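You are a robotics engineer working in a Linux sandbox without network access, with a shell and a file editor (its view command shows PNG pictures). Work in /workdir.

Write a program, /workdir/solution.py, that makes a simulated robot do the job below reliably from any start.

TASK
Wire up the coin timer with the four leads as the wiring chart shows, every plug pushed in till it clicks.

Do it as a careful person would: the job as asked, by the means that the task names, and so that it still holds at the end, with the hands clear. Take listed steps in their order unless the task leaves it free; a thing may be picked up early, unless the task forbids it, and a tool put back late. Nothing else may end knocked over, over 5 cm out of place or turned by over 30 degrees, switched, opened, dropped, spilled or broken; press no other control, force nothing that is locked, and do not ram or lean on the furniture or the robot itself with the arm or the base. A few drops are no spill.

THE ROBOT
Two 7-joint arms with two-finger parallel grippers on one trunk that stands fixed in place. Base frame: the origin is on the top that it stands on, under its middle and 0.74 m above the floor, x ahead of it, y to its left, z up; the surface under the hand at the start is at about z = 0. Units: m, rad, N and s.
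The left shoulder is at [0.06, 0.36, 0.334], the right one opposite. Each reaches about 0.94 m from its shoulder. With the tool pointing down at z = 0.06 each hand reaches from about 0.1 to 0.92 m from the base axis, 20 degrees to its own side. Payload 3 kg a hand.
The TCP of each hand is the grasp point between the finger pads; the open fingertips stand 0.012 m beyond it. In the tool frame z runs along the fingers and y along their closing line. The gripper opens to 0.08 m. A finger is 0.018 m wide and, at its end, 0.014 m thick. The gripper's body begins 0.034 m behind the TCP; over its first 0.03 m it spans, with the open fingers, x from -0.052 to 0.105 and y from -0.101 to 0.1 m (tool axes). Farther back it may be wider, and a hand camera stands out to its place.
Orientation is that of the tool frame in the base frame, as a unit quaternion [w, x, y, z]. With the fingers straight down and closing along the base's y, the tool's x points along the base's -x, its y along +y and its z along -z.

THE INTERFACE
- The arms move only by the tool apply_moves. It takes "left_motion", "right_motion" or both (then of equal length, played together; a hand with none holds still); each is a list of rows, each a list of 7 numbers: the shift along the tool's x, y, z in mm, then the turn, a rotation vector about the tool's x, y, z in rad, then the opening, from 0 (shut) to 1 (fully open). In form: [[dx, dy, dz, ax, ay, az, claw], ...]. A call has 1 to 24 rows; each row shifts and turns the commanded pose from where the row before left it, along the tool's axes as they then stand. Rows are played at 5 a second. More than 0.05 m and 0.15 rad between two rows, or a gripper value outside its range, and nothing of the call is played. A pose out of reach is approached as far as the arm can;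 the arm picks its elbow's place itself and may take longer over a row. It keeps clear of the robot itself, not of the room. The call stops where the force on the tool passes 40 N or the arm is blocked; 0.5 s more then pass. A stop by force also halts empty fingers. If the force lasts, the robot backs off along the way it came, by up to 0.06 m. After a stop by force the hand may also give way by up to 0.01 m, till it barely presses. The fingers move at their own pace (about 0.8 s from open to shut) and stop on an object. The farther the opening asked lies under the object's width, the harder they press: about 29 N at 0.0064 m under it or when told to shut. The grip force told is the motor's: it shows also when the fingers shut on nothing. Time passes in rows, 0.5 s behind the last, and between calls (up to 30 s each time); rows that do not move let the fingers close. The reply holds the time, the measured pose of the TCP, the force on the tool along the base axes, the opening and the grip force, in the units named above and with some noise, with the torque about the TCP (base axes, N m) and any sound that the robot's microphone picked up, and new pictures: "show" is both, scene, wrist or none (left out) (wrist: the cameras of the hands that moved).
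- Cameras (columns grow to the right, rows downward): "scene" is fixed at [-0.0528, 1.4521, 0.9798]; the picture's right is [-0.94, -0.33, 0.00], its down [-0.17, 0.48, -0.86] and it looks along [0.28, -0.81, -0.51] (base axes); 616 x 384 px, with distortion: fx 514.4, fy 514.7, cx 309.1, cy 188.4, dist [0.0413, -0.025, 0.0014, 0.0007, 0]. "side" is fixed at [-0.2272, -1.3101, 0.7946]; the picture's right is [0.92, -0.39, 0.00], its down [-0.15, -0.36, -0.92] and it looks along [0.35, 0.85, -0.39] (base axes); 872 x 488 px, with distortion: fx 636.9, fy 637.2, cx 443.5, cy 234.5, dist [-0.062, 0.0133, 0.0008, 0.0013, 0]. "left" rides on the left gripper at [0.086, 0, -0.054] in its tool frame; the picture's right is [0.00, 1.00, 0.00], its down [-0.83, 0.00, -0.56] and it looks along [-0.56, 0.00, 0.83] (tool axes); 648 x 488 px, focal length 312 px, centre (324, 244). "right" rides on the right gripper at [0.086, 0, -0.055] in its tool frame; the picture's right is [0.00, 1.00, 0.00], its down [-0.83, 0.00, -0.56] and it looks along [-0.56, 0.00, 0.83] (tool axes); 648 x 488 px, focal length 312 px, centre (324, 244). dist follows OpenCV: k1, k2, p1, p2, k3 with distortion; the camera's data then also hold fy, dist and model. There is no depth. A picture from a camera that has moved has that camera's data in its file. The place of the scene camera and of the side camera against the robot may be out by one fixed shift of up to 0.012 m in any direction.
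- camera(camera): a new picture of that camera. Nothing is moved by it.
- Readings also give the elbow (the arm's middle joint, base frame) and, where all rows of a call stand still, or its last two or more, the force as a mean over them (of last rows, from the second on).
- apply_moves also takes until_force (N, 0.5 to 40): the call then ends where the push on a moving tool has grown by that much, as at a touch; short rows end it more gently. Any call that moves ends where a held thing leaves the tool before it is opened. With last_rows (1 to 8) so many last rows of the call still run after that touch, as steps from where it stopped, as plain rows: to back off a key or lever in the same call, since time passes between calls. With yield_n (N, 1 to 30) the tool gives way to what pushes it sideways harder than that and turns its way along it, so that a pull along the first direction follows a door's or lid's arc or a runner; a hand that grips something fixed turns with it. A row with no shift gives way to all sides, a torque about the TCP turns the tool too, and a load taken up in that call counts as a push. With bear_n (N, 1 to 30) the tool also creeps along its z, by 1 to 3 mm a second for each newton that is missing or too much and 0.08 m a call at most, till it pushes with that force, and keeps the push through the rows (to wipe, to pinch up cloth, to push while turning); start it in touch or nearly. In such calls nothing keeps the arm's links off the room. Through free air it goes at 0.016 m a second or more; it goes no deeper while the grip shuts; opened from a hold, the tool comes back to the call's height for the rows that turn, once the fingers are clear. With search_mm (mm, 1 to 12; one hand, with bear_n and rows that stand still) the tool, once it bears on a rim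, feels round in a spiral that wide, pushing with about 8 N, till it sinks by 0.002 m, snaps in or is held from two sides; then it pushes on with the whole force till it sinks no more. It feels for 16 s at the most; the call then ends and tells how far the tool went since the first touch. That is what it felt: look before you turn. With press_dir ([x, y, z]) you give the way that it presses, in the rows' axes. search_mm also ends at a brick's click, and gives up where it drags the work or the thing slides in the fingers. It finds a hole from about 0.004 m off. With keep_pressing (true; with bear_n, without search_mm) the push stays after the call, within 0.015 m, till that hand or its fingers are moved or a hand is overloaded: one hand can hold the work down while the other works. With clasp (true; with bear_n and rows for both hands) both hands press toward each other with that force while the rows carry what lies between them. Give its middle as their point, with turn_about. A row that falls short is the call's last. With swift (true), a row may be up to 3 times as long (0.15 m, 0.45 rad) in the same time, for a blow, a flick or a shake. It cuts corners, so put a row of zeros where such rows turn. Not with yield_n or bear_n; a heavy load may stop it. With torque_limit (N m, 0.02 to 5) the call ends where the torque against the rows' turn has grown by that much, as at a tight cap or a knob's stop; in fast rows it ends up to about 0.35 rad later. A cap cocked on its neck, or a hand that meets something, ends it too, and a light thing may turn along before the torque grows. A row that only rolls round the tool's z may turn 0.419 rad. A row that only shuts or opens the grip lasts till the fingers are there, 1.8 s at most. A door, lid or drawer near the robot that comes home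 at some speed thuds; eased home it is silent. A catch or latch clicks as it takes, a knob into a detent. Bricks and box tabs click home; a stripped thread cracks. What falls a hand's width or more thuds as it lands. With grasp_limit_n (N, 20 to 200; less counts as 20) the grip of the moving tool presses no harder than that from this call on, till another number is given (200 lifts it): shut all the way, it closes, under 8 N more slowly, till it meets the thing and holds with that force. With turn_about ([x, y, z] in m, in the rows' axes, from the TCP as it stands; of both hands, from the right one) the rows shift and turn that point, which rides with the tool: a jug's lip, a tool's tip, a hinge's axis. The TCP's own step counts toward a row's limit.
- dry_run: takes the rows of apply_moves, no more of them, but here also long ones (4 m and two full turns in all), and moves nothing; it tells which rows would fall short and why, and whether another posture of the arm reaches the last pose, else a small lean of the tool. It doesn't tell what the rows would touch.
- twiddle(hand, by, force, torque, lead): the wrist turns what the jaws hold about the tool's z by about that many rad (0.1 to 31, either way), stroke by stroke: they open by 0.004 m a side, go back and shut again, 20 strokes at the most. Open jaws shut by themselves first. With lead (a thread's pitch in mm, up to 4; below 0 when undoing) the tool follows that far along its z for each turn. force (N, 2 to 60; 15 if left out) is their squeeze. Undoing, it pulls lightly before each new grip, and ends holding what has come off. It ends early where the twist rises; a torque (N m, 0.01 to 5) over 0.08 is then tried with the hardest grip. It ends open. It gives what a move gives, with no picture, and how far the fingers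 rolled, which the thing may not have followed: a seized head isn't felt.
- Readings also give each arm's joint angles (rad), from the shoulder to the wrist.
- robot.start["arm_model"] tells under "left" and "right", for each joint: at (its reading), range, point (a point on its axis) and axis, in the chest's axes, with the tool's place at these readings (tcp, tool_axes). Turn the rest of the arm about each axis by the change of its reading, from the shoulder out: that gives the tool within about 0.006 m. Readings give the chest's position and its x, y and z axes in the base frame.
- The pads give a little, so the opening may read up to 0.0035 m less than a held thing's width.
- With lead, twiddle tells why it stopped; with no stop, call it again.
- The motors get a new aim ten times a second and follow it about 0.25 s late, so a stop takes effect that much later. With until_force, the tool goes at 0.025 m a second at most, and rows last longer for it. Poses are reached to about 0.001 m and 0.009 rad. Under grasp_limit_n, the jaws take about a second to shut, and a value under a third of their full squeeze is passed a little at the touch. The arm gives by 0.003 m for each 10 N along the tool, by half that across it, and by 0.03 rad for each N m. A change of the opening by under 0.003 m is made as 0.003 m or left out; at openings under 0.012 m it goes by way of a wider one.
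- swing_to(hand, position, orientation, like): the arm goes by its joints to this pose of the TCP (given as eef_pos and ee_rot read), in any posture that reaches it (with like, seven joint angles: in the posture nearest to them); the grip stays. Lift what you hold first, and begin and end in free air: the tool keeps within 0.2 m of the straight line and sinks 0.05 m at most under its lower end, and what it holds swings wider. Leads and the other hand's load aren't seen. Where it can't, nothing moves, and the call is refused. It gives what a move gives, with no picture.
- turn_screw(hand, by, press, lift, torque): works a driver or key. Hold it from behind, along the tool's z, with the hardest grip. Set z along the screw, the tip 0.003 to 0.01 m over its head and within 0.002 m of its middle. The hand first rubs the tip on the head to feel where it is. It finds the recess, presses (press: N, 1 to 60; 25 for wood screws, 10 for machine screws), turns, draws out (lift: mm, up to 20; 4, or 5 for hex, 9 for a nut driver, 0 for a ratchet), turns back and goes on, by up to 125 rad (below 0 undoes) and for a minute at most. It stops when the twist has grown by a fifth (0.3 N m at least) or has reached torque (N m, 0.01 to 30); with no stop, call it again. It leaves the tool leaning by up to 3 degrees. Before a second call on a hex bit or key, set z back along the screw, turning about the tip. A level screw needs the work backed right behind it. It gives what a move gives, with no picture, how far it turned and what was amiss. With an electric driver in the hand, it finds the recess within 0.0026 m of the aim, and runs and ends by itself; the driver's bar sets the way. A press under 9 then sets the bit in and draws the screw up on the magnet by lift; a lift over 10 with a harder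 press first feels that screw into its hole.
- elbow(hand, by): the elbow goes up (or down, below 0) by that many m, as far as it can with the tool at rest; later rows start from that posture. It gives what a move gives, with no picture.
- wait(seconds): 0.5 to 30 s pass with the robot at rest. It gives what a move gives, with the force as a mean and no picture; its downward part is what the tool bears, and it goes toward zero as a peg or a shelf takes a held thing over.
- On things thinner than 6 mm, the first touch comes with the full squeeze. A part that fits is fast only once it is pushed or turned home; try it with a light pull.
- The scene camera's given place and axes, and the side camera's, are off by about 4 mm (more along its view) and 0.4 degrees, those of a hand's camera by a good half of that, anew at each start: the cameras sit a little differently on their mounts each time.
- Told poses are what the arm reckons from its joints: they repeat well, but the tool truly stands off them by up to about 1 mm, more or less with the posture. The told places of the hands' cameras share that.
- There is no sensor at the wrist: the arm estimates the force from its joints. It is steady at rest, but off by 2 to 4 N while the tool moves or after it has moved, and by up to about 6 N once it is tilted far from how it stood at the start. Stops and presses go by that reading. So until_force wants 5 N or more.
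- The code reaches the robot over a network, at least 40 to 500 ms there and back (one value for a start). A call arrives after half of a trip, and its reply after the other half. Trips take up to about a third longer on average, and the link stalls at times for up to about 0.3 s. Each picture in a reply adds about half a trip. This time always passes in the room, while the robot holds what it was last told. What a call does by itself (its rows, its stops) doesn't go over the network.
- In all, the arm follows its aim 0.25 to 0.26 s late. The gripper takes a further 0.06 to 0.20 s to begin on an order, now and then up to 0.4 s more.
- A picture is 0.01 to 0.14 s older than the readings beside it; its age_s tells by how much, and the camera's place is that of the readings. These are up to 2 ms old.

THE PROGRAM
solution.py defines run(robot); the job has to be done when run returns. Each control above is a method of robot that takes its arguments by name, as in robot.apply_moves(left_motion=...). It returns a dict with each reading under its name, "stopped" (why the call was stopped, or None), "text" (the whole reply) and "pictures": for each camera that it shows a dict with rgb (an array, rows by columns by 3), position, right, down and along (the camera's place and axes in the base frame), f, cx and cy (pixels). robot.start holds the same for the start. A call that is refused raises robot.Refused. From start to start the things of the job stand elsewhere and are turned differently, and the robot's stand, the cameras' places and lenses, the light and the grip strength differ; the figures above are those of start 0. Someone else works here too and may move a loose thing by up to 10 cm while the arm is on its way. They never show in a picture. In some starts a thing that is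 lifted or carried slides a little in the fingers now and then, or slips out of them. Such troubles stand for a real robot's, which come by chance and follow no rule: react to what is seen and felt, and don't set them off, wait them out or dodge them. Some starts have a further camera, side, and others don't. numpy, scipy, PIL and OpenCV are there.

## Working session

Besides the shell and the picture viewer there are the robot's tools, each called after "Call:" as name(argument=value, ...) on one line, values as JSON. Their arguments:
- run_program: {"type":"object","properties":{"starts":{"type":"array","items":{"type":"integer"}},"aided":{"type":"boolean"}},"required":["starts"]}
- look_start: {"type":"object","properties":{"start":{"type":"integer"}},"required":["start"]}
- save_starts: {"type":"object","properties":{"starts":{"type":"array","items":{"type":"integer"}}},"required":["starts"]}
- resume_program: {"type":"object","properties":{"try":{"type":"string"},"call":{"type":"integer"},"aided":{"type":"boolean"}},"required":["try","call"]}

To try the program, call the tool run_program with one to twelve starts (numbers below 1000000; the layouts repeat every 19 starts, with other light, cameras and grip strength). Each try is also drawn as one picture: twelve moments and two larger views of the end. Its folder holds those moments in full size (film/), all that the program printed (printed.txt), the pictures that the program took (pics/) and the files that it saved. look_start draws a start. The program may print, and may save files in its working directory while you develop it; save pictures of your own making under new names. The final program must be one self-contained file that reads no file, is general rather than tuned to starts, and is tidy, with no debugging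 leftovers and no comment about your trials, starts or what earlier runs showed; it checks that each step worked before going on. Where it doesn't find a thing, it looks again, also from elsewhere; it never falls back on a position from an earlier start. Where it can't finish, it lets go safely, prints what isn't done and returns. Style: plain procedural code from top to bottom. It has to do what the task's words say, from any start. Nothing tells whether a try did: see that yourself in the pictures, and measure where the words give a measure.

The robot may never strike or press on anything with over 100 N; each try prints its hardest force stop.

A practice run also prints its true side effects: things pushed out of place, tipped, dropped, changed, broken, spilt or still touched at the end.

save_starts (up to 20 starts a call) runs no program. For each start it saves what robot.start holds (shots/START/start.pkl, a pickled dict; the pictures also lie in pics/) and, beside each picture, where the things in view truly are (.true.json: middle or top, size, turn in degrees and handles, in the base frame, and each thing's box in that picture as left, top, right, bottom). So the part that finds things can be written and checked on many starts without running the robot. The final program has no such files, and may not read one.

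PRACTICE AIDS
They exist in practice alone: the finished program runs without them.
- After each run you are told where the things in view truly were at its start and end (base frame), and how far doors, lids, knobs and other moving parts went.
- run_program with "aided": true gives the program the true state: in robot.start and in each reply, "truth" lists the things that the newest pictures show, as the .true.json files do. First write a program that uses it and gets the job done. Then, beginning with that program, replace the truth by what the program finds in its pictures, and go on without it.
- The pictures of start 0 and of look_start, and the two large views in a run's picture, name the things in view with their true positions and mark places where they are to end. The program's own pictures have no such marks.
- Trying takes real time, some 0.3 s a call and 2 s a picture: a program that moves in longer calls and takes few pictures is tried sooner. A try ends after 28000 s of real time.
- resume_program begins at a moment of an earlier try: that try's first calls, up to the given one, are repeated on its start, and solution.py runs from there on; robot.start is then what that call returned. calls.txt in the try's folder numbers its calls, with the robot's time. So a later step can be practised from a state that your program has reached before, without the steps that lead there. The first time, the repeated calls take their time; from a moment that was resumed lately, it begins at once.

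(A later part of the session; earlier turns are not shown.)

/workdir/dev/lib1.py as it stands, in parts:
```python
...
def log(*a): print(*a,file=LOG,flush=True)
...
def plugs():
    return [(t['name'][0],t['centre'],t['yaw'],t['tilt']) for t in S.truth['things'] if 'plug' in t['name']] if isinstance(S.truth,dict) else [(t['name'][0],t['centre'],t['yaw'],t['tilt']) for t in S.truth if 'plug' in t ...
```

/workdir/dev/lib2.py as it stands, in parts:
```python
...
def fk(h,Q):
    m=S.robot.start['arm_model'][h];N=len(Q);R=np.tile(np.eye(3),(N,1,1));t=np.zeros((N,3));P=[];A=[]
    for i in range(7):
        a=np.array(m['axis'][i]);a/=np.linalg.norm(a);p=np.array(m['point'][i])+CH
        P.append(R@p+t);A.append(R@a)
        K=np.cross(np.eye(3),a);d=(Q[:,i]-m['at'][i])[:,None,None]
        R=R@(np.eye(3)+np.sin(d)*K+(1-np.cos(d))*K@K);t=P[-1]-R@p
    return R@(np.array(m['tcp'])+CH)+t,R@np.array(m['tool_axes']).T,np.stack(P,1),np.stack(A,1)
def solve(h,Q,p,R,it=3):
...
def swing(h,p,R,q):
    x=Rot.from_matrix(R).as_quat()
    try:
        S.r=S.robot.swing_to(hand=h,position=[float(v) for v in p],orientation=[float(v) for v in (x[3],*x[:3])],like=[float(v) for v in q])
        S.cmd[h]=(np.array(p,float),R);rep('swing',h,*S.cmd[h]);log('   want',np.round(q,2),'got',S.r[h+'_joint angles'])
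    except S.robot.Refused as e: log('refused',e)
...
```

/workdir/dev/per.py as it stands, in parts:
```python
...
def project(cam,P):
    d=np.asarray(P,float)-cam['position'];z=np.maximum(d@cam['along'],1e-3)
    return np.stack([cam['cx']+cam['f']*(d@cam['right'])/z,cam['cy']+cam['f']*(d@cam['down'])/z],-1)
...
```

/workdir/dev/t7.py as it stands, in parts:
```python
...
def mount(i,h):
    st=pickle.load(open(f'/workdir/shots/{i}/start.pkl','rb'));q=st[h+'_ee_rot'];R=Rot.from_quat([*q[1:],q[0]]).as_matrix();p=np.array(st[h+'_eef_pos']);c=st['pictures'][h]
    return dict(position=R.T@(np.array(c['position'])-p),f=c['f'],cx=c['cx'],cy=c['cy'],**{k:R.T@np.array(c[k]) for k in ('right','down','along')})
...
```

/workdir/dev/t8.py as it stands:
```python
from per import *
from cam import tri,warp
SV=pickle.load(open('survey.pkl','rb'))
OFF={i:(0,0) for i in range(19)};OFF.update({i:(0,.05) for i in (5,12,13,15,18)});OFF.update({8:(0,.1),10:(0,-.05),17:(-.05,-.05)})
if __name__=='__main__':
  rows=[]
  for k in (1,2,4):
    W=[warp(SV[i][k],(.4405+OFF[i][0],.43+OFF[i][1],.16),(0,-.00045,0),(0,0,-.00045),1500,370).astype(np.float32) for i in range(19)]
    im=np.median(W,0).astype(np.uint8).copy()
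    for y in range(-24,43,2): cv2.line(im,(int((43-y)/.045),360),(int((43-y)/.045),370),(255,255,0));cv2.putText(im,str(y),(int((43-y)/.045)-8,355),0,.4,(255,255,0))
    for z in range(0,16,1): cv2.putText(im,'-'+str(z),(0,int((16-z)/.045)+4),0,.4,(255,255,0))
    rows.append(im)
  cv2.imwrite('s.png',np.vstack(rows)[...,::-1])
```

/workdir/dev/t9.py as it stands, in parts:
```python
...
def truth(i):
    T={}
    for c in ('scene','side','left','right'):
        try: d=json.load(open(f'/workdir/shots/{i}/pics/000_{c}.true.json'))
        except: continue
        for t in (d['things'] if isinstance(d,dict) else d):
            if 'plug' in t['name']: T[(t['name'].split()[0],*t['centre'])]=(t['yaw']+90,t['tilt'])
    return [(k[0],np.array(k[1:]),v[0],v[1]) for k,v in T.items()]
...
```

```bash
cd /workdir; cat > dev/main.py <<'E'
"""Wire the coin timer: push both plugs of each of the four leads into their ports till they click.

The hand cameras find the rig and the plugs. One arm works at a time while the other waits aside.
After every step the bench is looked over again, and the next step is chosen from what is seen.
Lengths are in metres and angles in degrees, in the base frame, unless a comment says otherwise.
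"""
from types import SimpleNamespace

import cv2
import numpy as np
from scipy.spatial.transform import Rotation

# The wiring chart: each lead's two ports, the left one first.
WIRING = {
    'red': ('POWER SUPPLY', 'timer POWER'),
    'yellow': ('COIN ACCEPTOR', 'timer COIN'),
    'green': ('timer LOCK', 'LID LOCK'),
    'blue': ('timer VALVE', 'WATER VALVE'),
}
# The rig: how far each port lies to the left of the timer's middle, and how high.
PORTS = {
    'POWER SUPPLY': .267, 'COIN ACCEPTOR': .163, 'timer POWER': .0727, 'timer LOCK': .0242,
    'timer COIN': -.0242, 'timer VALVE': -.0727, 'LID LOCK': -.163, 'WATER VALVE': -.267,
}
PORT_Z = .0422
# The leads: the range of hues of each, which ones have flat tips, and a plug's body.
HUES = {'red': (-14, 12), 'yellow': (44, 68), 'green': (98, 150), 'blue': (215, 242)}
FLAT = ('yellow', 'green')
BODY = np.array([.028, .016, .014])

# A plug is held at its rear, fingers leaning forward, so that the hand stays clear of the boxes.
LEAN = 30
HOLD = np.array([-.014, 0, .0092])
OPEN, AJAR, SHUT = .08, .026, 0.
CARRY_Z = .09
PARKED = np.array([-1.1, -.15, 0, 1.9, 0, 1.4, -.8])
RAISED = np.array([0, -.3, 0, 2., 0, 1.4, -.8])
# Edges of a dark finger pad in mm (tool axes, y from its inner face): from, to, outward.
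PAD_EDGES = [
    ((9, 9.6, -4), (9, 9.6, 9), (0, 1, 0)),
    ((8, 8.55, -5), (-8, 9.25, -4.6), (0, 1, 0)),
    ((9, 1, 10.1), (9, 8.5, 10.1), (0, 0, 1)),
    ((-9, 1.5, -4.6), (-9, 8, -4.6), (0, 0, -1)),
    ((-9, .7, -3), (-9, .7, 2), (0, -1, 0)),
]
X, Y, Z = np.eye(3)
norm = np.linalg.norm


class Stuck(Exception):
    """The work cannot go on."""


# ---------------------------------------------------------------- geometry

def grid(*axes):
    return np.stack(np.meshgrid(*axes, indexing='ij'), -1)


def ramp(value, zero, one):
    return np.clip((value - zero) / (one - zero), 0, 1)


def wrap(angle):
    return (angle + 180) % 360 - 180


def turned(heading, rise=0):
    """Axes whose x points along a heading and rises by an angle."""
    return Rotation.from_euler('ZY', [heading, -rise], degrees=True).as_matrix()


def tool(heading, lean):
    """The tool's axes with the fingers leaning from straight down toward a heading."""
    return turned(heading, lean) @ np.diag([-1., 1, -1])


def turn_between(a, b):
    return Rotation.from_matrix(a.T @ b).as_rotvec()


def steps(path, shift, turn):
    """A path of poses (place, axes), cut into steps no longer than shift and turn (rad)."""
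    poses = [path[0]]
    for (p, a), (q, b) in zip(path, path[1:]):
        spin = turn_between(a, b)
        count = int(max(norm(q - p) / shift, norm(spin) / turn)) + 1
        for part in np.arange(1, count + 1) / count:
            poses.append((p + (q - p) * part, a @ Rotation.from_rotvec(spin * part).as_matrix()))
    return poses


def port_place(s, port):
    return np.array([s.face, s.middle + PORTS[port], PORT_Z])


def seated_plug(s, port):
    """A plug is [x, y, z, heading] of its body's middle."""
    return np.append(port_place(s, port) - X * BODY[0] / 2, 0)


# ---------------------------------------------------------------- room for the hand and the arm

def hand_boxes(opening):
    """The hand as boxes (low corner, high corner) in the tool's axes."""
    half = opening * 500
    boxes = [((-20, -101, -105), (20, 101, -36)), ((-52, -17, -88), (-20, 17, -45)),
             ((76, -14, -80), (104, 14, -48)), ((-45, -75, -230), (45, 75, -105))]
    for side in (1, -1):
        boxes += [((-9, side * half, -6), (9, side * (half + 14), 11)),
                  ((-10, side * (half + 9), -36), (10, side * (half + 26), -16))]
    return np.sort(np.array(boxes), axis=1) / 1000


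def hand_points(places, axes, opening):
    points = np.concatenate([grid(*np.linspace(*box, 3).T).reshape(-1, 3) for box in hand_boxes(opening)])
    return points @ axes.transpose(0, 2, 1) + places[:, None]


def room(s, points):
    """How far points are from the rig, from all that stands beyond and beside it, and from the arms' feet."""
    x, y, z = np.moveaxis(points - [s.face, s.middle, 0], -1, 0)
    foot = np.hypot(points[..., 0] - .06, np.abs(points[..., 1]) - .36)
    return np.min([
        np.max([-.016 - x, np.abs(y) - .33, z - .011], 0),
        np.max([-x, np.abs(y) - .31, z - .135], 0),
        np.maximum(.08 - x, z - .35),
        np.maximum(y + .374, z - .26),
        np.maximum(.58 - y, z - .35),
        np.maximum(foot - .085, z - .45),
    ], 0)


def hand_fits(s, path, opening, plugs=(), margin=.002):
    """Whether the hand goes along a path without meeting the bench, the rig or these plugs."""
    places, axes = map(np.array, zip(*steps(path, .008, .08)))
    points = hand_points(places, axes, opening)
    if points[..., 2].min() < 0 or room(s, points).min() < margin:
        return False
    boxes = hand_boxes(opening)
    for plug in plugs:
        skin = grid(np.linspace(-.02, .02, 7), [-.006, 0, .006], [0, .006]).reshape(-1, 3)
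        local = (plug[:3] + skin @ turned(plug[3]).T - places[:, None]) @ axes
        local = local.reshape(-1, 1, 3)
        if ((local > boxes[:, 0]) & (local < boxes[:, 1])).all(2).any():
            return False
    return True


def arm_shape(s, hand, joints):
    """For rows of joint angles: the tool's place and axes, and a point and the axis of each joint."""
    model = s.robot.start['arm_model'][hand]
    turn = np.tile(np.array(s.robot.start['chest axes']).T, (len(joints), 1, 1))
    shift = np.array(s.robot.start['chest position'])
    points, axes = [], []
    for point, axis, angle in zip(model['point'], model['axis'], (joints - model['at']).T):
        points.append(turn @ point + shift)
        axes.append(turn @ axis)
        turn = turn @ Rotation.from_rotvec(np.outer(angle, axis) / norm(axis)).as_matrix()
        shift = points[-1] - turn @ point
    return turn @ model['tcp'] + shift, turn @ np.array(model['tool_axes']).T, np.stack(points, 1), np.stack(axes, 1)


def arm_room(s, points):
    """The least room round the forearm and the wrist; the elbow has to stay high and off the trunk."""
    forearm = np.linspace(points[:, 3], points[:, 4], 5, axis=1)
    links = np.concatenate([forearm, points[:, 6:]], 1)
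    return np.min([room(s, links).min(1) - .06, points[:, 3, 2] - .33, points[:, 3, 0] + .08], 0)


def reach(s, hand, joints, pose, rounds):
    """Least joint steps to a pose, as the arm takes them: the new joints, and how far (rad) from trouble."""
    low, high = np.array(s.robot.start['arm_model'][hand]['range']).T
    for _ in range(rounds):
        place, axes, points, spins = arm_shape(s, hand, joints)
        miss = np.c_[pose[0] - place, Rotation.from_matrix(pose[1] @ axes.transpose(0, 2, 1)).as_rotvec()]
        effect = np.concatenate([np.cross(spins, place[:, None] - points), spins], 2)
        square = effect.transpose(0, 2, 1) @ effect + 1e-5 * np.eye(6)
        step = (effect @ np.linalg.solve(square, miss[..., None]))[..., 0]
        joints = np.clip(joints + step * .4 / np.maximum(np.abs(step).max(1, keepdims=True), .4), low, high)
    slack = np.minimum(np.minimum(joints - low, high - joints).min(1), 10 * arm_room(s, points))
    return joints, np.where(norm(miss, axis=1) < .002, slack, -1)


def choose_arm(s, path, hands=('left', 'right')):
    """The hand and the first posture from which the path is followed most easily, or None."""
    best, choice = -np.inf, None
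    for hand in hands:
        low, high = np.array(s.robot.start['arm_model'][hand]['range']).T
        now = np.array(s.now[hand + '_joint angles'])
        seeds = s.dice.uniform(np.maximum(low, [-1, -.5, -2, 1, -3, -1, -4]), np.minimum(high, [3, 2, 2, 3, 3, 2, 3]), (300, 7))
        first, slack = reach(s, hand, np.vstack([now, seeds]), path[0], 30)
        joints = first
        for pose in steps(path, .025, .1):
            keep = slack > .1
            first, joints, slack = first[keep], joints[keep], slack[keep]
            if not keep.any():
                break
            joints, here = reach(s, hand, joints, pose, 3)
            slack = np.minimum(slack, here)
        else:
            worth = np.minimum(slack, .45) - .025 * np.abs(first - now).max(1) + .05 * (hand == s.hand)
            if slack[worth.argmax()] > .1 and worth.max() > best:
                best, choice = worth.max(), (hand, first[worth.argmax()])
    return choice


# ---------------------------------------------------------------- moving

def tool_pose(s, hand=None):
    hand = hand or s.hand
    w, *xyz = s.now[hand + '_ee_rot']
    return np.array(s.now[hand + '_eef_pos']), Rotation.from_quat([*xyz, w]).as_matrix()


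def width(s):
    return s.now[s.hand + '_width']


def play(s, rows, **options):
    """Plays rows with the working hand; tells whether they ran through."""
    for first in range(0, len(rows), 24):
        s.now = s.robot.apply_moves(**{s.hand + '_motion': rows[first:first + 24]}, **options)
        s.clicked |= 'snap' in str(s.now.get('heard'))
        if s.now['stopped']:
            return False
    return True


def move(s, path, opening, shift=.025, **options):
    """Moves the working hand along a path of poses; tells whether it got to the end."""
    poses = steps([tool_pose(s)] + path, shift, .12)
    rows = [[*(a.T @ (q - p) * 1000), *turn_between(a, b), opening / OPEN] for (p, a), (q, b) in zip(poses, poses[1:])]
    through = play(s, np.array(rows).tolist(), **options)
    place, axes = tool_pose(s)
    return through and norm(place - path[-1][0]) < .004 and norm(turn_between(axes, path[-1][1])) < .04


def grip(s, opening):
    play(s, [[0] * 6 + [opening / OPEN]] * 2)


def swing(s, hand, goal, pose=None):
    """Takes an arm through free air to a posture, in hops short enough to know its way."""
    now = np.array(s.now[hand + '_joint angles'])
    for route in ([now, goal], [now, RAISED, goal]):
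        legs = [np.linspace(a, b, int(np.abs(b - a).max() / .9) + 2) for a, b in zip(route, route[1:])]
        joints = np.concatenate([np.linspace(a, b, 30) for a, b in zip(route, route[1:])])
        places, axes, points, _ = arm_shape(s, hand, joints)
        outline = hand_points(places, axes, OPEN)
        if room(s, outline).min() > .015 and outline[..., 2].min() > .1 and arm_room(s, points).min() > -.02:
            break
    else:
        return False
    hops = np.concatenate([leg[1:] for leg in legs])
    for count, (hop, place, axes) in enumerate(zip(hops, *arm_shape(s, hand, hops)[:2]), 1):
        if pose and count == len(hops):
            place, axes = pose
        quaternion = np.roll(Rotation.from_matrix(axes).as_quat(), 1)
        try:
            s.now = s.robot.swing_to(hand=hand, position=place.tolist(), orientation=quaternion.tolist(), like=hop.tolist())
        except s.robot.Refused:
            return False
        if s.now['stopped']:
            return False
    return True


def rise(s, opening=None):
    """Takes the working hand back from the rig and up into free air."""
    place, axes = tool_pose(s)
    if place[2] < .19:
        back = place + turned(np.degrees(np.arctan2(-axes[0, 1], axes[1, 1]))) @ [-.012, 0, .04]
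        move(s, [(back, axes), (np.array([back[0], back[1], .21]), axes)], width(s) if opening is None else opening, .02)


def begin(s, choice, pose):
    """Brings the chosen hand to a pose, with the other arm parked."""
    hand, posture = choice
    if hand != s.hand:
        if not swing(s, s.hand, PARKED):
            return False
        s.hand = hand
    return swing(s, hand, posture, pose)


# ---------------------------------------------------------------- seeing

def project(camera, points):
    rays = points - camera['position']
    depth = np.maximum(rays @ camera['along'], .001)
    return np.stack([camera['cx'] + camera['f'] * (rays @ camera['right']) / depth,
                     camera['cy'] + camera['f'] * (rays @ camera['down']) / depth], -1)


def sample(camera, image, points):
    """The image's values at a two-dimensional array of points in space."""
    pixels = project(camera, points).astype(np.float32)
    return cv2.remap(image, pixels[..., 0], pixels[..., 1], cv2.INTER_LINEAR)


def colour_masks(rgb):
    """For each lead, how much each pixel looks like it (0 to 1)."""
    rgb = cv2.GaussianBlur(rgb.astype(np.float32), (0, 0), .7)
    _, saturation, value = cv2.split(cv2.cvtColor(rgb, cv2.COLOR_RGB2HSV))
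    grey = np.median(rgb[(saturation <= max(.25, np.percentile(saturation, 20))) & (value < 250)], 0)
    hue, saturation, value = cv2.split(cv2.cvtColor(rgb * (grey.mean() / grey), cv2.COLOR_RGB2HSV))
    vivid = ramp(saturation, .14, .34) * ramp(saturation * value, 8, 24)
    return {colour: vivid * ramp(np.abs(wrap(hue - (low + high) / 2)), (high - low) / 2 + 6, (high - low) / 2)
            for colour, (low, high) in HUES.items()}


def picture(s):
    """A new picture of the working hand's camera, with its corrected place and its colour masks."""
    camera = dict(s.robot.camera(camera=s.hand)['pictures'][s.hand])
    for key in ('position', 'right', 'down', 'along'):
        camera[key] = np.array(camera[key], float)
    camera['grey'] = np.log(camera['rgb'].astype(np.float32).mean(2) + 20)
    camera['masks'] = colour_masks(camera['rgb'])
    camera['position'] += tool_pose(s)[1] @ s.camera_shift[s.hand]
    return camera


def check_camera(s):
    """Finds how far the camera sits off its told place, from where it sees the open hand's pads."""
    camera = picture(s)
    place, axes = tool_pose(s)
    points = np.concatenate([np.linspace(a, b, 8) for a, b, _ in PAD_EDGES]) / 1000 + Y * width(s) / 2
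    outward = np.repeat([edge[2] for edge in PAD_EDGES], 8, 0) / 1000
    points, outward = (np.r_[v, v * [1, -1, 1]] @ axes.T for v in (points, outward))
    shift = np.zeros(3)
    for span, gap in ((.01, 1.2), (.0016, .5), (.0004, .4)):
        shifts = shift + grid(*[np.linspace(-span, span, 21)] * 3).reshape(-1, 1, 3)
        inner, outer = (sample(camera, camera['grey'], place + points + side * outward - shifts) for side in (-gap, gap))
        contrast = np.tanh(2 * (outer - inner)).mean(1)
        shift = shifts[contrast.argmax(), 0]
    if contrast.max() > .55:
        s.camera_shift[s.hand] += axes.T @ shift
    return contrast.max() > .55


def port_rim(flat, across, up):
    """A port's bright rim (0 to 1) at these distances from its middle."""
    off = np.maximum(np.abs(across) - .0073, np.abs(up) - .0057) if flat else np.hypot(across, up) - .004
    return np.exp(-(off / .0008) ** 2).astype(np.float32)


def find_timer(camera, faces, middles):
    """Where the picture shows the timer's row of four ports: how well, x of the face, y of the middle."""
    step = middles[1] - middles[0]
    across, ups = np.arange(-.094, .094, step), np.arange(-.024, .0145, step)
    y, z = np.moveaxis(grid(across, ups), -1, 0)
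    drawing = np.full(y.shape + (3,), (25, 70, 115), np.float32)
    for colour, ports in WIRING.items():
        for offset in (PORTS[port] for port in ports if port.startswith('timer')):
            drawing[(np.abs(y - offset) < .014) & (np.abs(z) < .013)] = 20
            drawing += 70 * port_rim(colour in FLAT, y - offset, z)[..., None]
    ys = middles[0] + across[0] + step * np.arange(len(middles) + len(across) - 1)
    found = []
    for face in faces:
        front = sample(camera, camera['rgb'].astype(np.float32), grid([face], ys, PORT_Z + ups)[0])
        match = cv2.matchTemplate(front, drawing, cv2.TM_CCOEFF_NORMED)[:, 0] * ramp(front.std(), 3, 6)
        found.append((match.max(), face, middles[match.argmax()]))
    return max(found)


def find_port(camera, place, flat):
    """A port's middle on the face near the place given, and how well it is seen."""
    inner, outer = np.arange(-36, 37) * .00025, np.arange(-52, 53) * .00025
    front = sample(camera, camera['grey'], place + grid([0], outer, outer)[0])
    rim = port_rim(flat, *np.moveaxis(grid(inner, inner), -1, 0))
    _, quality, _, (up, across) = cv2.minMaxLoc(cv2.matchTemplate(front, rim, cv2.TM_CCOEFF_NORMED))
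    return place + np.array([0, across - 16, up - 16]) * .00025, quality


def plug_outline(camera, plug):
    """A plug's body and the start of its cable, as two convex outlines in the picture."""
    body = grid(*np.outer(BODY / 2 - .0004, [-1, 1])).reshape(-1, 3)
    ring = np.array([[0, 1, 0], [0, 0, 1], [0, -1, 0], [0, 0, -1]])
    tail = np.r_[ring * .0035 - X * .014, ring * .0022 - X * .032]
    axes = turned(plug[3])
    return [cv2.convexHull((project(camera, plug[:3] + part @ axes.T) * 16).astype(np.int32)) for part in (body, tail)]


def plug_cover(camera, plug, image):
    """The image's sum within a plug's outline, and the outline's area."""
    parts = plug_outline(camera, plug)
    corners = np.concatenate(parts)[:, 0] // 16
    low = np.clip(corners.min(0) - 2, 0, np.array(image.shape[::-1]) - 1)
    patch = image[low[1]:max(corners[:, 1].max() + 3, low[1] + 1), low[0]:max(corners[:, 0].max() + 3, low[0] + 1)]
    inside = np.zeros(patch.shape, np.uint8)
    for part in parts:
        cv2.fillConvexPoly(inside, (part - low * 16).astype(np.int32), 255, cv2.LINE_AA, 4)
    return float((patch * inside).sum()) / 255, cv2.contourArea(parts[0]) / 256 * 1.25


def evidence(camera, colour):
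    """1 where a pixel has the lead's colour, 0 where another lead may hide it, else -1."""
    masks = camera['masks']
    return cv2.GaussianBlur(2 * masks[colour] - 1 + sum(masks[other] for other in masks if other != colour), (0, 0), .8)


def fit_plug(cameras, colour, plug, free=(0, 1, 3)):
    """Shifts and turns a plug till its outline fits the pictures best; gives it, and how well it fits."""
    views = [(camera, evidence(camera, colour)) for camera in cameras]
    areas = [plug_cover(camera, plug, image)[1] for camera, image in views]

    def fit(guess):
        return np.mean([plug_cover(camera, guess, image)[0] / area for (camera, image), area in zip(views, areas)])

    best = fit(plug)
    for size in (1, .5, .25, .12):
        changes = np.diag([.002, .002, .002, 8])[list(free)] * size
        for _ in range(12):
            score, guess = max(((fit(plug + change), plug + change) for change in np.r_[changes, -changes]), key=lambda pair: pair[0])
            if score <= best:
                break
            best, plug = score, guess
    return plug, best


def find_plugs(s, camera, colour, seated=()):
    """The plugs of a lead that lie on the bench in this picture, the clearest first."""
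    image = evidence(camera, colour)
    mask = camera['masks'][colour].copy()
    for plug in seated:
        cv2.fillConvexPoly(mask, plug_outline(camera, plug)[0], 0, cv2.LINE_8, 4)
    bench = grid(np.arange(.08, s.face - .008, .002), s.middle + np.arange(-.42, .56, .002), [BODY[2] / 2])[:, :, 0]
    top = sample(camera, mask, bench)
    blobs = cv2.GaussianBlur(top, (0, 0), 2.5) - cv2.blur(top, (31, 31))
    found = []
    for _ in range(4):
        at = np.unravel_index(blobs.argmax(), blobs.shape)
        if blobs[at] < .3:
            break
        blobs[norm(bench - bench[at], axis=2) < .02] = 0
        guesses = [np.append(bench[at], heading) for heading in range(-180, 180, 15)]
        guess = max(guesses, key=lambda plug: np.divide(*plug_cover(camera, plug, image)))
        plug, quality = max((fit_plug([camera], colour, guess + [0, 0, 0, flip]) for flip in (0, 180)), key=lambda pair: pair[1])
        if quality > .4 and all(norm(plug[:2] - other[:2]) > .013 for _, other in found):
            found.append((quality, np.append(plug[:3], wrap(plug[3]))))
    return [plug for _, plug in sorted(found, key=lambda pair: -pair[0])]
E
cat > dev/t11.py <<'E'
import sys;sys.path.insert(0,'/workdir/dev')
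from t9 import SV,OFF,truth
from main import *
import time
def prep(c):
    c=dict(c);c['grey']=np.log(c['rgb'].astype(np.float32).mean(2)+20);c['masks']=colour_masks(c['rgb']);return c
if __name__=='__main__':
  np.set_printoptions(precision=2,suppress=True,linewidth=170)
  t=time.time();E={};T=[]
  for i in range(19):
    s=SimpleNamespace(face=.4405+OFF[i][0],middle=.09+OFF[i][1])
    o=[]
    for k in (1,2,4):
        c=prep(SV[i][k]);q,f,m=find_timer(c,np.arange(.3,.6,.004),np.arange(-.2,.4,.002));q2,f,m=find_timer(c,f+np.arange(-.004,.0041,.0005),m+np.arange(-.004,.0041,.0005))
        o+=[q,q2,(f-s.face)*1000,(m-s.middle)*1000]
    T.append(o)
    for k in (0,3):
        c=prep(SV[i][k])
        for col in HUES:
            F=find_plugs(s,c,col);tr=[x for x in truth(i) if x[0]==col]
            if len(F)!=2: print(i,k,col,len(F),F)
            for _,p,h,_ in tr:
                p=p+turned(h)@X*(-.001 if col in FLAT else .001)
                if F:
                    g=min(F[:2],key=lambda g:norm(g[:3]-p));e=[*(turned(h).T@(g[:3]-p))[:2]*1000,wrap(g[3]-h),fit_plug([c],col,g)[1]]
                    if abs(e[2])>10 or norm(e[:2])>5: print('bad',i,k,col,np.array(e))
                    else: E.setdefault(col,[]).append(e)
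  print(np.mean(T,0),np.std(T,0),np.min(T,0),np.max(T,0),sep='\n')
  for c,e in E.items(): print(c,len(e),np.mean(e,0),np.std(e,0),np.min(e,0)[3])
  print(time.time()-t)
E
python dev/t11.py
```

```text
Traceback (most recent call last):
  File "/workdir/dev/t11.py", line 2, in <module>
    from t9 import SV,OFF,truth
  File "/workdir/dev/t9.py", line 3, in <module>
    from t8 import SV,OFF
  File "/workdir/dev/t8.py", line 3, in <module>
    SV=pickle.load(open('survey.pkl','rb'))
                   ~~~~^^^^^^^^^^^^^^^^^^^
FileNotFoundError: [Errno 2] No such file or directory: 'survey.pkl'
```

```bash
cd /workdir/dev; python t11.py
```

```text
bad 2 0 red [-5.39 -1.12  0.    1.06]
bad 2 0 yellow [-4.19 -2.89 -2.96  1.  ]
bad 2 0 yellow [-4.03 -4.14 -4.    0.75]
bad 2 0 green [-5.53 -0.77  1.    0.53]
bad 2 0 green [-5.34  0.21  1.04  0.78]
bad 2 0 blue [-4.96  0.76  1.    1.03]
bad 3 0 yellow [-3.59 -4.35 -1.96  1.05]
bad 3 0 yellow [-4.27 -5.5  -5.    0.82]
bad 3 0 blue [-5.02 -2.91  0.    1.04]
bad 3 3 yellow [-3.04 -4.35 -2.92  1.05]
bad 3 3 yellow [-3.55 -4.65 -5.    0.77]
bad 4 3 red [-5.59 -0.44  1.    1.19]
bad 4 3 yellow [-3.76 -4.15 -2.96  0.81]
bad 4 3 yellow [-4.82 -4.84 -4.04  0.54]
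bad 4 3 green [-6.17 -1.41  2.    0.9 ]
bad 4 3 green [-6.35 -1.59  0.04  0.95]
bad 4 3 blue [-5.24 -0.74 -0.96  1.15]
bad 4 3 blue [-5.76 -0.5   0.    1.03]
bad 5 0 red [-4.92 -1.09  0.96  1.04]
bad 5 0 yellow [-6.04 -0.62 -2.    1.01]
5 0 green 1 [array([0.35, 0.36, 0.01, 6.  ])]
bad 5 0 green [  -4.63 -120.57    0.      0.56]
bad 5 0 green [-5.15 -0.65 -2.    0.56]
bad 5 0 blue [-4.77 -1.54  2.04  1.14]
5 3 green 1 [array([0.35, 0.36, 0.01, 7.04])]
bad 5 3 green [  -3.84 -120.13    1.04    0.59]
5 3 blue 3 [array([  0.34,   0.12,   0.01, -32.  ]), array([  0.41,   0.22,   0.01, -32.  ]), array([0.46, 0.55, 0.01, 0.  ])]
6 0 yellow 1 [array([ 0.23, -0.09,  0.01, 14.04])]
bad 6 0 yellow [-6.66 -0.92 -3.96  0.85]
bad 6 0 yellow [ -6.62 118.94  -3.96   0.85]
6 3 yellow 1 [array([ 0.23, -0.09,  0.01, 15.  ])]
bad 6 3 yellow [-7.69 -0.86 -3.    0.81]
bad 6 3 yellow [ -7.65 119.    -3.     0.81]
bad 7 0 red [-4.68 -1.93  1.    1.05]
bad 7 0 red [-5.2  -2.71  0.    1.15]
bad 7 0 yellow [-4.82 -3.14 -1.96  1.01]
bad 7 0 yellow [-5.4  -4.02 -2.96  0.61]
bad 7 0 green [-5.19 -4.12  1.    0.73]
bad 7 0 green [-5.3  -2.6   1.96  0.74]
bad 7 0 blue [-5.16 -0.98 -0.04  1.12]
bad 7 3 red [-4.46 -2.77  0.96  1.14]
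bad 7 3 yellow [-4.56 -3.64 -1.96  0.9 ]
bad 7 3 yellow [-5.17 -4.79 -3.04  0.78]
bad 7 3 green [-4.47 -3.94  1.    0.76]
bad 7 3 blue [-4.7  -1.75  0.04  1.09]
bad 8 0 yellow [-4.18 -3.21 -3.96  0.89]
8 3 yellow 3 [array([0.29, 0.11, 0.01, 0.  ]), array([ 0.3 , -0.01,  0.01,  0.  ]), array([ 0.33, -0.27,  0.01, 83.  ])]
bad 8 3 yellow [-5.07 -2.03 -2.    1.12]
bad 8 3 yellow [-5.2  -3.68 -3.    0.89]
bad 8 3 green [-5.18 -2.31  1.04  0.74]
bad 8 3 green [-5.35 -1.32  0.96  0.82]
bad 9 3 red [-5.    0.17  1.    1.16]
bad 9 3 yellow [-5.21 -1.85 -3.    0.78]
bad 9 3 yellow [-4.37 -4.05 -7.96  0.71]
bad 9 3 green [-5.76 -0.24  0.08  0.91]
bad 10 0 yellow [-0.   -5.31 -5.    0.65]
bad 10 0 yellow [ 0.25 -6.58 -7.    0.42]
bad 10 0 blue [-4.56 -2.13  0.    1.  ]
bad 10 3 yellow [-1.03 -5.47 -5.96  0.64]
bad 10 3 yellow [-1.19 -6.36 -7.    0.43]
bad 11 0 yellow [-4.88 -1.95 -6.12  0.5 ]
bad 11 3 yellow [-5.4  -1.69 -5.    0.71]
bad 11 3 yellow [-5.84 -2.48 -3.    0.53]
bad 11 3 blue [-4.97 -0.69  0.    0.99]
12 0 yellow 1 [array([ 0.26, -0.06,  0.01,  6.96])]
bad 12 0 yellow [ -4.66 117.84  -2.04   0.89]
12 0 green 1 [array([ 0.39,  0.37,  0.01, 39.  ])]
bad 12 0 green [  -3.08 -119.64    2.      0.78]
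12 3 yellow 1 [array([ 0.26, -0.06,  0.01,  6.  ])]
bad 12 3 yellow [ -4.38 117.79  -3.     0.77]
12 3 green 1 [array([ 0.39,  0.37,  0.01, 38.  ])]
bad 12 3 green [  -2.74 -120.84    1.      0.82]
13 0 yellow 1 [array([ 0.3 , -0.03,  0.01, -9.  ])]
bad 13 0 yellow [ -5.17 119.42  -4.     0.91]
bad 13 3 yellow [-6.56 -2.41 -2.    0.79]
bad 13 3 yellow [-8.2  -3.82 -6.    0.5 ]
bad 13 3 blue [-4.75  2.15 -0.04  1.06]
bad 13 3 blue [-5.38  1.15  0.    1.17]
14 0 yellow 3 [array([  0.38,  -0.16,   0.01, -15.  ]), array([  0.36,  -0.27,   0.01, -19.08]), array([   0.34,   -0.35,    0.01, -166.  ])]
14 0 green 1 [array([ 0.38,  0.32,  0.01, 25.04])]
bad 14 0 green [ -13.4  -115.82    2.04    0.73]
14 3 green 1 [array([ 0.38,  0.31,  0.01, 24.96])]
bad 14 3 green [ -14.09 -117.44    1.96    0.84]
15 0 yellow 1 [array([ 0.29, -0.06,  0.01, 13.  ])]
bad 15 0 yellow [ -2.07 117.14  -3.     0.75]
bad 15 3 yellow [-5.32 -0.27 -4.04  0.54]
bad 15 3 green [-5.42  1.07  0.96  0.79]
bad 15 3 green [-6.34  1.03  1.96  0.82]
16 0 yellow 0 []
16 0 blue 3 [array([ 0.4 ,  0.06,  0.01, 29.04]), array([ 0.35,  0.17,  0.01, 30.  ]), array([ 0.27,  0.5 ,  0.01, 15.84])]
16 3 yellow 0 []
16 3 blue 4 [array([ 0.4 ,  0.06,  0.01, 28.96]), array([ 0.34,  0.17,  0.01, 30.  ]), array([ 0.25,  0.5 ,  0.01, -1.  ]), array([0.23, 0.5 , 0.01, 6.  ])]
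bad 17 0 yellow [-2.44 -5.4  -4.    0.56]
bad 17 0 yellow [-2.37 -7.55 -8.    0.46]
bad 17 0 green [-4.9  -1.3   0.04  0.95]
bad 17 3 yellow [-1.19 -6.66 -8.    0.46]
bad 17 3 yellow [  1.53 -11.5  -14.     0.47]
17 3 blue 1 [array([  0.31,  -0.01,   0.01, -36.  ])]
bad 17 3 blue [ -5.02 116.97   0.     0.98]
bad 18 3 green [-4.22  3.99  0.04  0.85]
[ 0.7   0.8  -2.29 -0.63  0.7   0.77 -2.08 -0.37  0.71  0.81 -1.97 -0.39]
[0.07 0.03 1.12 0.81 0.06 0.05 1.14 0.51 0.04 0.01 0.87 0.68]
[ 0.6   0.77 -4.5  -2.5   0.56  0.62 -4.5  -2.    0.64  0.79 -3.5  -2.  ]
[ 0.8   0.86 -0.5   0.5   0.77  0.82  0.    0.    0.8   0.84 -0.5   0.5 ]
red 69 [-2.65 -0.03  0.62  1.1 ] [1.18 1.29 1.13 0.05] 0.9745788567472502
yellow 32 [-2.74 -1.65 -3.91  0.73] [1.35 1.28 1.91 0.16] 0.4680792879181372
green 55 [-3.11  0.24  0.91  0.8 ] [1.03 1.42 0.79 0.1 ] 0.4334537809522689
blue 64 [-2.86 -0.23 -0.13  1.08] [1.1  1.3  0.74 0.06] 0.8990313823751098
45.15261650085449
```

```bash
cd /workdir/dev; cat > t12.py <<'E'
from t11 import *
rows=[]
for i,k,col in [(0,2,'red'),(0,0,'blue'),(5,0,'green'),(6,0,'yellow'),(12,0,'green'),(16,0,'yellow'),(16,3,'yellow'),(17,3,'blue'),(4,3,'green'),(4,4,'green')]:
    c=prep(SV[i][k]);row=[]
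    for _,p,h,_ in [x for x in truth(i) if x[0]==col]:
        g=np.append(p+turned(h)@X*(-.001 if col in FLAT else .001),h);u,v=project(c,g[:3]);r=24 if k in (0,3) else 48;z=96/r*1.0
        M=np.float32([[-z,0,u*z+96],[0,-z,v*z+96]])
        a=cv2.warpAffine(c['rgb'],M,(192,192),flags=cv2.INTER_CUBIC);b=cv2.cvtColor((cv2.warpAffine(c['masks'][col],M,(192,192))*255).astype(np.uint8),cv2.COLOR_GRAY2RGB)
        for part in plug_outline(c,g):
            P=(part[:,0]/16)@M[:,:2].T+M[:,2]
            for im in (a,b): cv2.polylines(im,[P.round().astype(np.int32)],1,(255,0,255))
        row+=[a,b]
    rows.append(np.hstack(row))
cv2.imwrite('s.png',np.hstack([np.vstack(rows[:5]),np.vstack(rows[5:])])[...,::-1])
E
python t12.py
```

```text
(no output)
```

View /workdir/dev/s.png

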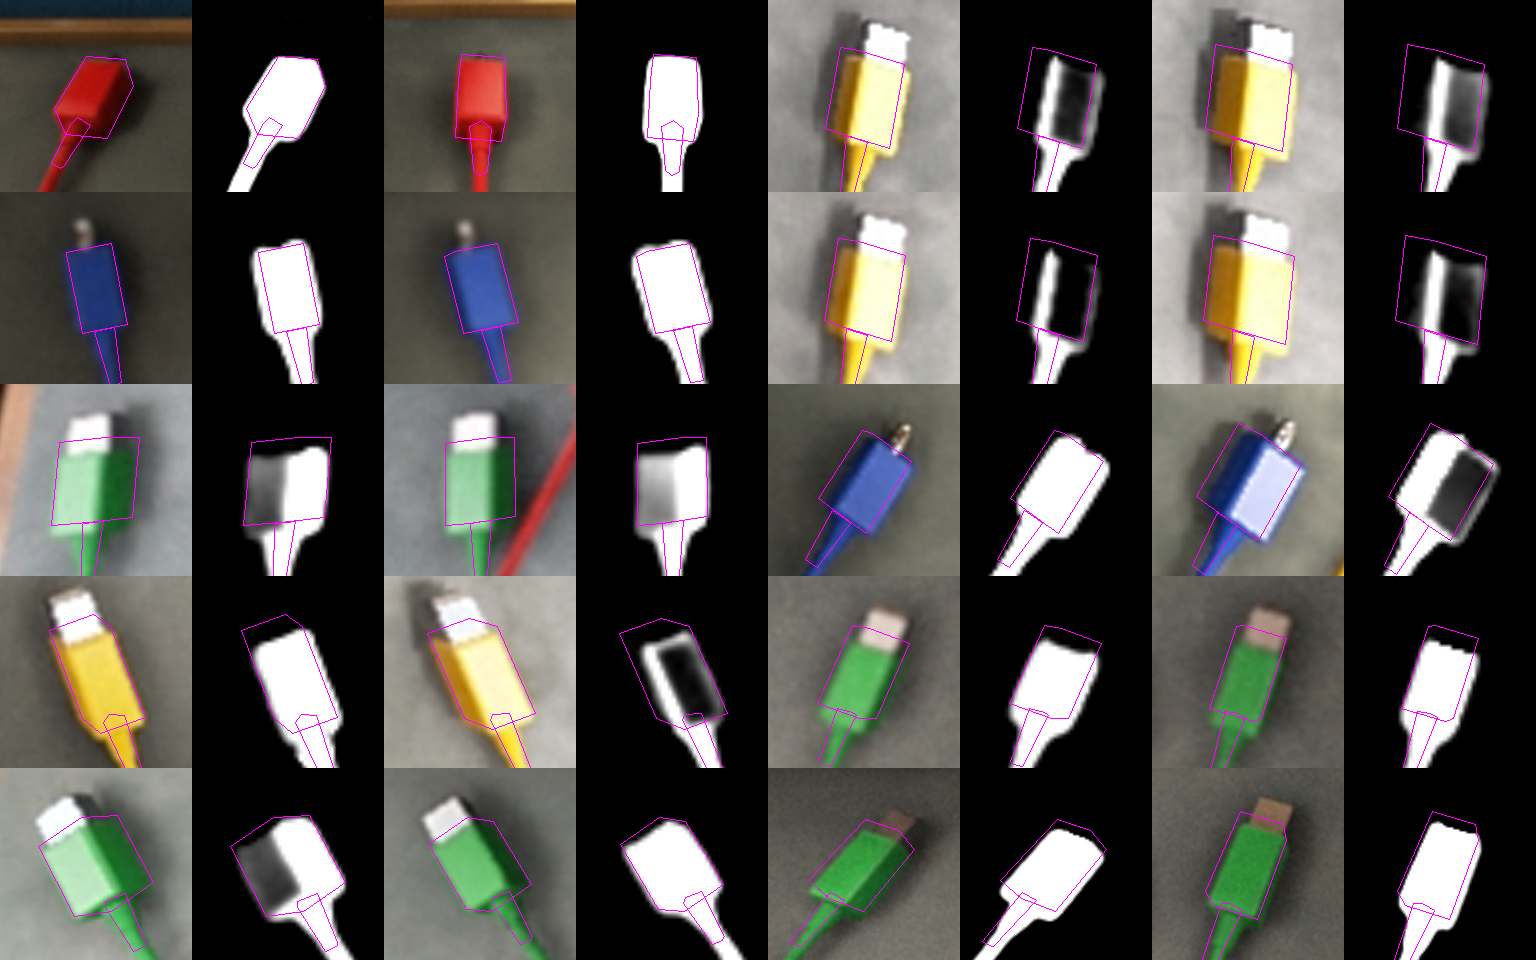

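```bash
cd /workdir/dev; python - <<'E'
s=open('main.py').read()
a=s.index('def colour_masks');b=s.index('def picture')
s=s[:a]+'''def bench_points(s):
    """The bench in front of the rig, at the height of a plug's middle, every 2 mm."""
    return grid(np.arange(.08, s.face - .008, .002), s.middle + np.arange(-.42, .56, .002), [BODY[2] / 2])[:, :, 0]


def colour_masks(s, camera):
    """For each lead, how much each pixel looks like it (0 to 1). The bench serves as the grey."""
    rgb = cv2.GaussianBlur(camera['rgb'].astype(np.float32), (0, 0), .7)
    bench = sample(camera, rgb, bench_points(s)[::5, ::5])
    grey = np.median(np.r_[bench[bench.min(2) > 0], [[128] * 3]], 0)
    hue, saturation, value = cv2.split(cv2.cvtColor(rgb * np.float32(grey.mean() / grey), cv2.COLOR_RGB2HSV))
    vivid = ramp(saturation, .18, .42) * ramp(saturation * value, 8, 24)
    vivid = np.maximum(vivid, .8 * ramp(saturation, .08, .17) * ramp(value, 170, 200))
    return {colour: vivid * ramp(np.abs(wrap(hue - (low + high) / 2)), (high - low) / 2 + 5, (high - low) / 2)
            for colour, (low, high) in HUES.items()}


'''+s[b:]
s=s.replace("camera['masks'] = colour_masks(camera['rgb'])\n    camera['position'] += tool_pose(s)[1] @ s.camera_shift[s.hand]","camera['position'] += tool_pose(s)[1] @ s.camera_shift[s.hand]\n    camera['masks'] = colour_masks(s, camera)")
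s=s.replace("bench = grid(np.arange(.08, s.face - .008, .002), s.middle + np.arange(-.42, .56, .002), [BODY[2] / 2])[:, :, 0]\n    top","bench = bench_points(s)\n    top")
s=s.replace("'yellow': (44, 68)","'yellow': (40, 68)")
open('main.py','w').write(s)
s=open('t11.py').read()
s=s.replace("def prep(c):","def prep(c,s):").replace("colour_masks(c['rgb'])","colour_masks(s,c)").replace("prep(SV[i][k])","prep(SV[i][k],s)").replace("norm(e[:2])>5","norm(e[:2])>8")
open('t11.py','w').write(s)
s=open('t12.py').read()
s=s.replace("prep(SV[i][k])","prep(SV[i][k],SimpleNamespace(face=.4405+OFF[i][0],middle=.09+OFF[i][1]))")
open('t12.py','w').write(s)
E
cat > t13.py <<'E'
from t11 import *
np.set_printoptions(precision=2,suppress=True,linewidth=170)
H={};rows=[]
for i in range(19):
    s=SimpleNamespace(face=.4405+OFF[i][0],middle=.09+OFF[i][1])
    for k in range(5):
        c=prep(SV[i][k],s);hsv=cv2.cvtColor(cv2.GaussianBlur(c['rgb'].astype(np.float32),(0,0),.7),cv2.COLOR_RGB2HSV)
        for col,p,h,_ in truth(i):
            g=np.append(p+turned(h)@X*(-.001 if col in FLAT else .001),h);u,v=project(c,g[:3])
            if not(40<u<608 and 50<v<320): continue
            f,q=fit_plug([c],col,g);d=project(c,f[:3])-(u,v);z=(g[:3]-c['position'])@c['along']
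            J=np.array([project(c,g[:3]+turned(h)@X*.001)-(u,v)])[0]
            rows.append((k,col in FLAT,*d,z,*J,q,wrap(f[3]-h),u,v,list(HUES).index(col)))
R=np.array(rows);np.save('res.npy',R)
for k in range(5):
    for fl in (0,1):
        r=R[(R[:,0]==k)&(R[:,1]==fl)];print(k,fl,len(r),r[:,2:9].mean(0),r[:,[2,3,8]].std(0),r[:,7].min())
A=np.c_[np.ones(len(R)),.312/R[:,4],R[:,6]*(R[:,1]==0),R[:,6]*(R[:,1]==1)]
x=np.linalg.lstsq(A,R[:,3],rcond=None)[0];print('v: px, mm, round, flat',x,(R[:,3]-A@x).std())
A=np.c_[np.ones(len(R)),.312/R[:,4],(R[:,9]-324)/312,R[:,5]]
x=np.linalg.lstsq(A,R[:,2],rcond=None)[0];print('u: px, mm, scale, along',x,(R[:,2]-A@x).std())
E
python t13.py
```

```text
0 0 76 [-0.34 -1.99  0.43  0.    0.71  1.07  0.15] [1.09 0.97 0.83] 0.8926221712489514
0 1 70 [-0.72 -2.67  0.42 -0.03  0.71  0.7  -1.02] [1.32 1.12 1.91] 0.24986438307009148
1 0 72 [ 0.08 -2.89  0.29 -0.12  1.02  1.    0.11] [1.52 1.19 0.63] 0.9008684222896973
1 1 34 [-0.02 -2.54  0.29 -0.13  0.99  0.79  0.26] [2.07 1.45 1.51] 0.5349424681687175
2 0 65 [ 0.36 -3.14  0.2  -0.18  1.18  0.94  0.14] [1.8  1.41 0.69] 0.8704975266174638
2 1 20 [-0.44 -2.95  0.2   0.18  1.29  0.82  0.36] [2.23 1.46 1.31] 0.5821893278569638
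3 0 76 [-0.23 -2.37  0.43  0.01  0.71  1.07  0.02] [1.13 0.9  0.7 ] 0.7010044775993317
3 1 73 [-0.45 -3.01  0.42 -0.01  0.71  0.74 -0.93] [1.55 1.31 1.68] 0.294968141146142
4 0 71 [-0.45 -3.41  0.22  0.15  1.25  0.99 -0.07] [1.76 1.25 0.53] 0.8815298595199808
4 1 27 [ 0.12 -3.11  0.22 -0.21  1.24  0.86  0.11] [2.56 1.45 1.37] 0.534091266449811
v: px, mm, round, flat [-1.08  0.96 -2.85 -2.99] 1.1628415312591758
u: px, mm, scale, along [-0.6   0.24  1.22 -1.55] 1.1649537877976508
```

```bash
cd /workdir/dev; cat > t14.py <<'E'
from t11 import *
out=[]
for ks in ((0,3),(2,4)):
  for cols in (('red',),('blue',),('green',),('yellow',)):
    W=[]
    for i in range(19):
        for k in ks:
            c=SV[i][k]
            for col,p,h,_ in truth(i):
                u,v=project(c,p)
                if col in cols and 60<u<588 and 40<v<320:
                    P=p+grid(np.arange(.035,-.04,-.000125),np.arange(.016,-.016,-.000125),[.0065])[:,:,0]@turned(h).T
                    W.append(sample(c,c['rgb'].astype(np.float32),P))
    im=np.median(W,0).astype(np.uint8).copy()
    for x in range(-35,35,5): cv2.line(im,(0,(35-x)*8),(60,(35-x)*8),(255,255,255));cv2.putText(im,str(x),(0,(35-x)*8-2),0,.45,(255,255,255))
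    for y in (-8,0,8): cv2.line(im,(128+y*8,0),(128+y*8,60),(255,255,255))
    out.append(im[:560,:200+0])
cv2.imwrite('s.png',np.hstack(out)[...,::-1])
E
python t14.py
```

```text
(no output)
```

View /workdir/dev/s.png

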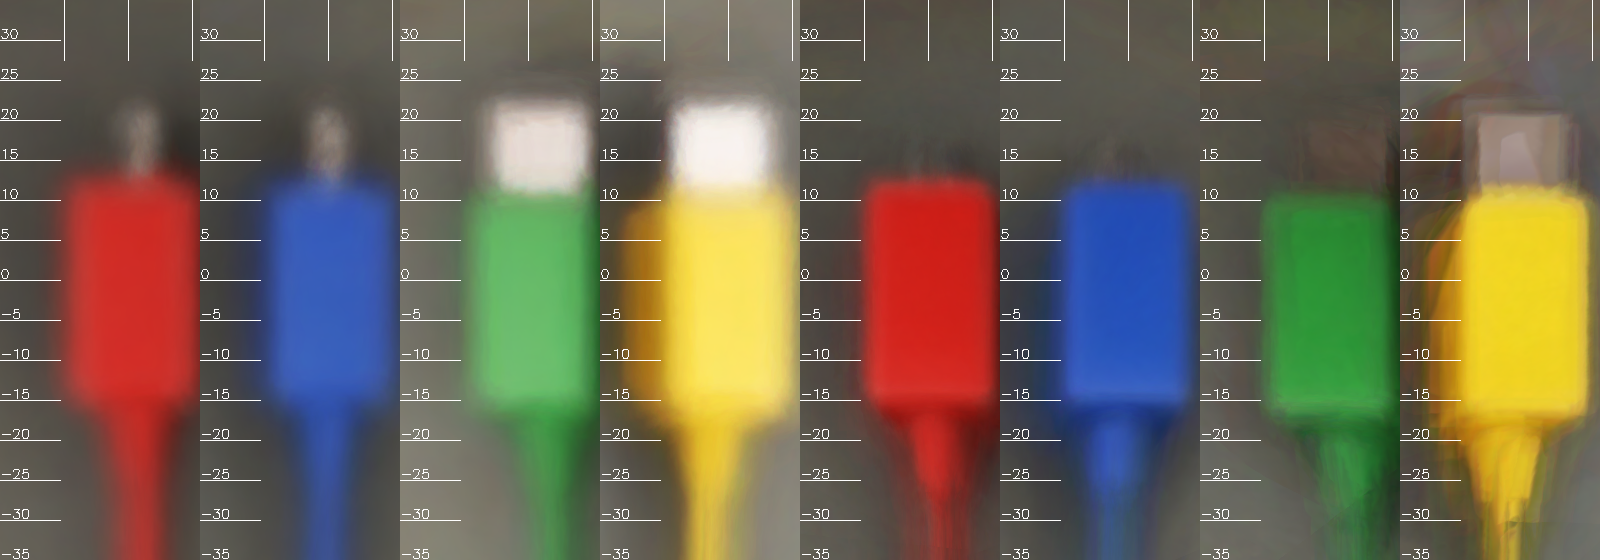

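```bash
cd /workdir/dev; sed -i "s/np.stack(\[camera\['cx'\] + /np.stack([camera['cx'] - .5 + /; s/camera\['cy'\] + camera\['f'\]/camera['cy'] - .5 + camera['f']/; s/ring \* .0035 - X \* .014, ring \* .0022 - X \* .032/ring * .004 - X * .014, ring * .0022 - X * .032/; s/HOLD = np.array(\[-.014,/HOLD = np.array([-.0125,/" main.py; sed -i 's/(-.001 if col in FLAT else .001)/(-.003 if col in FLAT else -.0014)/; s/face=.4405/face=.4385/' t11.py t12.py t13.py; sed -i 's/norm(e\[:2\])>8/norm(e[:2])>5/' t11.py; python t11.py; python t12.py
```

```text
2 0 blue 3 [array([ 0.38,  0.04,  0.01, 17.96]), array([ 0.34,  0.15,  0.01, 18.04]), array([ 0.28,  0.5 ,  0.01, -1.  ])]
3 0 green 1 [array([ 0.38,  0.17,  0.01, 13.  ])]
bad 3 0 green [   0.9  -121.09   -1.      0.76]
bad 6 0 yellow [ -3.69 120.19  -3.     0.92]
8 3 yellow 3 [array([0.29, 0.11, 0.01, 2.  ]), array([ 0.3 , -0.01,  0.01,  0.96]), array([   0.33,   -0.27,    0.01, -105.96])]
9 0 yellow 3 [array([ 0.38, -0.13,  0.01,  8.  ]), array([ 0.4 , -0.25,  0.01,  5.04]), array([  0.34,  -0.34,   0.01, 173.96])]
10 0 green 1 [array([  0.39,   0.38,   0.01, -31.04])]
bad 10 0 green [ -0.57 117.49   1.96   0.49]
12 0 yellow 1 [array([ 0.26, -0.05,  0.01,  8.  ])]
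bad 12 0 yellow [ -1.65 119.2   -1.     0.94]
12 3 yellow 3 [array([ 0.26, -0.06,  0.01,  6.  ]), array([   0.33,   -0.31,    0.01, -105.  ]), array([ 0.28, -0.17,  0.01,  7.  ])]
bad 12 3 yellow [ -1.95 119.    -3.     0.93]
bad 13 3 yellow [-4.93 -1.2  -3.    0.56]
14 0 yellow 3 [array([  0.38,  -0.15,   0.01, -15.  ]), array([  0.36,  -0.27,   0.01, -17.  ]), array([  0.34,  -0.34,   0.01, -35.  ])]
15 3 yellow 3 [array([ 0.29, -0.05,  0.01, 13.  ]), array([  0.34,  -0.31,   0.01, -45.  ]), array([ 0.32, -0.17,  0.01, 13.  ])]
bad 15 3 yellow [ -2.31 121.16  -3.     0.91]
16 3 yellow 1 [array([  0.27,  -0.23,   0.01, -17.  ])]
bad 16 3 yellow [  -2.17 -121.64   -1.      0.4 ]
16 3 blue 3 [array([ 0.4 ,  0.07,  0.01, 28.  ]), array([ 0.34,  0.17,  0.01, 30.  ]), array([  0.25,   0.5 ,   0.01, 177.  ])]
bad 17 3 yellow [ 1.51 -5.5  -6.    0.61]
18 0 yellow 3 [array([  0.4 ,  -0.1 ,   0.01, -28.96]), array([  0.35,  -0.21,   0.01, -28.  ]), array([ 0.33, -0.31,  0.01, 50.2 ])]
18 3 yellow 3 [array([  0.4 ,  -0.1 ,   0.01, -28.  ]), array([  0.35,  -0.21,   0.01, -26.  ]), array([ 0.27, -0.29,  0.01, 80.04])]
[ 0.71  0.81  0.39 -0.08  0.71  0.78  0.61  0.08  0.72  0.82  0.5  -0.08]
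[0.06 0.03 1.07 0.78 0.06 0.05 1.17 0.57 0.05 0.01 0.84 0.65]
[ 0.6   0.77 -1.5  -2.    0.58  0.63 -2.   -1.5   0.61  0.79 -1.   -1.5 ]
[0.81 0.87 2.   1.   0.79 0.83 2.5  0.5  0.83 0.84 2.   1.  ]
red 76 [0.29 0.42 0.46 1.08] [1.44 1.3  0.85 0.06] 0.9437542832852663
yellow 69 [-0.92 -0.94 -2.41  0.8 ] [1.7  1.63 1.22 0.19] 0.39930146411295836
green 74 [-0.93  0.59  0.54  0.67] [1.4  1.57 0.93 0.11] 0.4612706058101313
blue 76 [ 0.03  0.23 -0.2   1.07] [1.26 1.3  0.64 0.08] 0.7047838572868527
40.72864747047424
```

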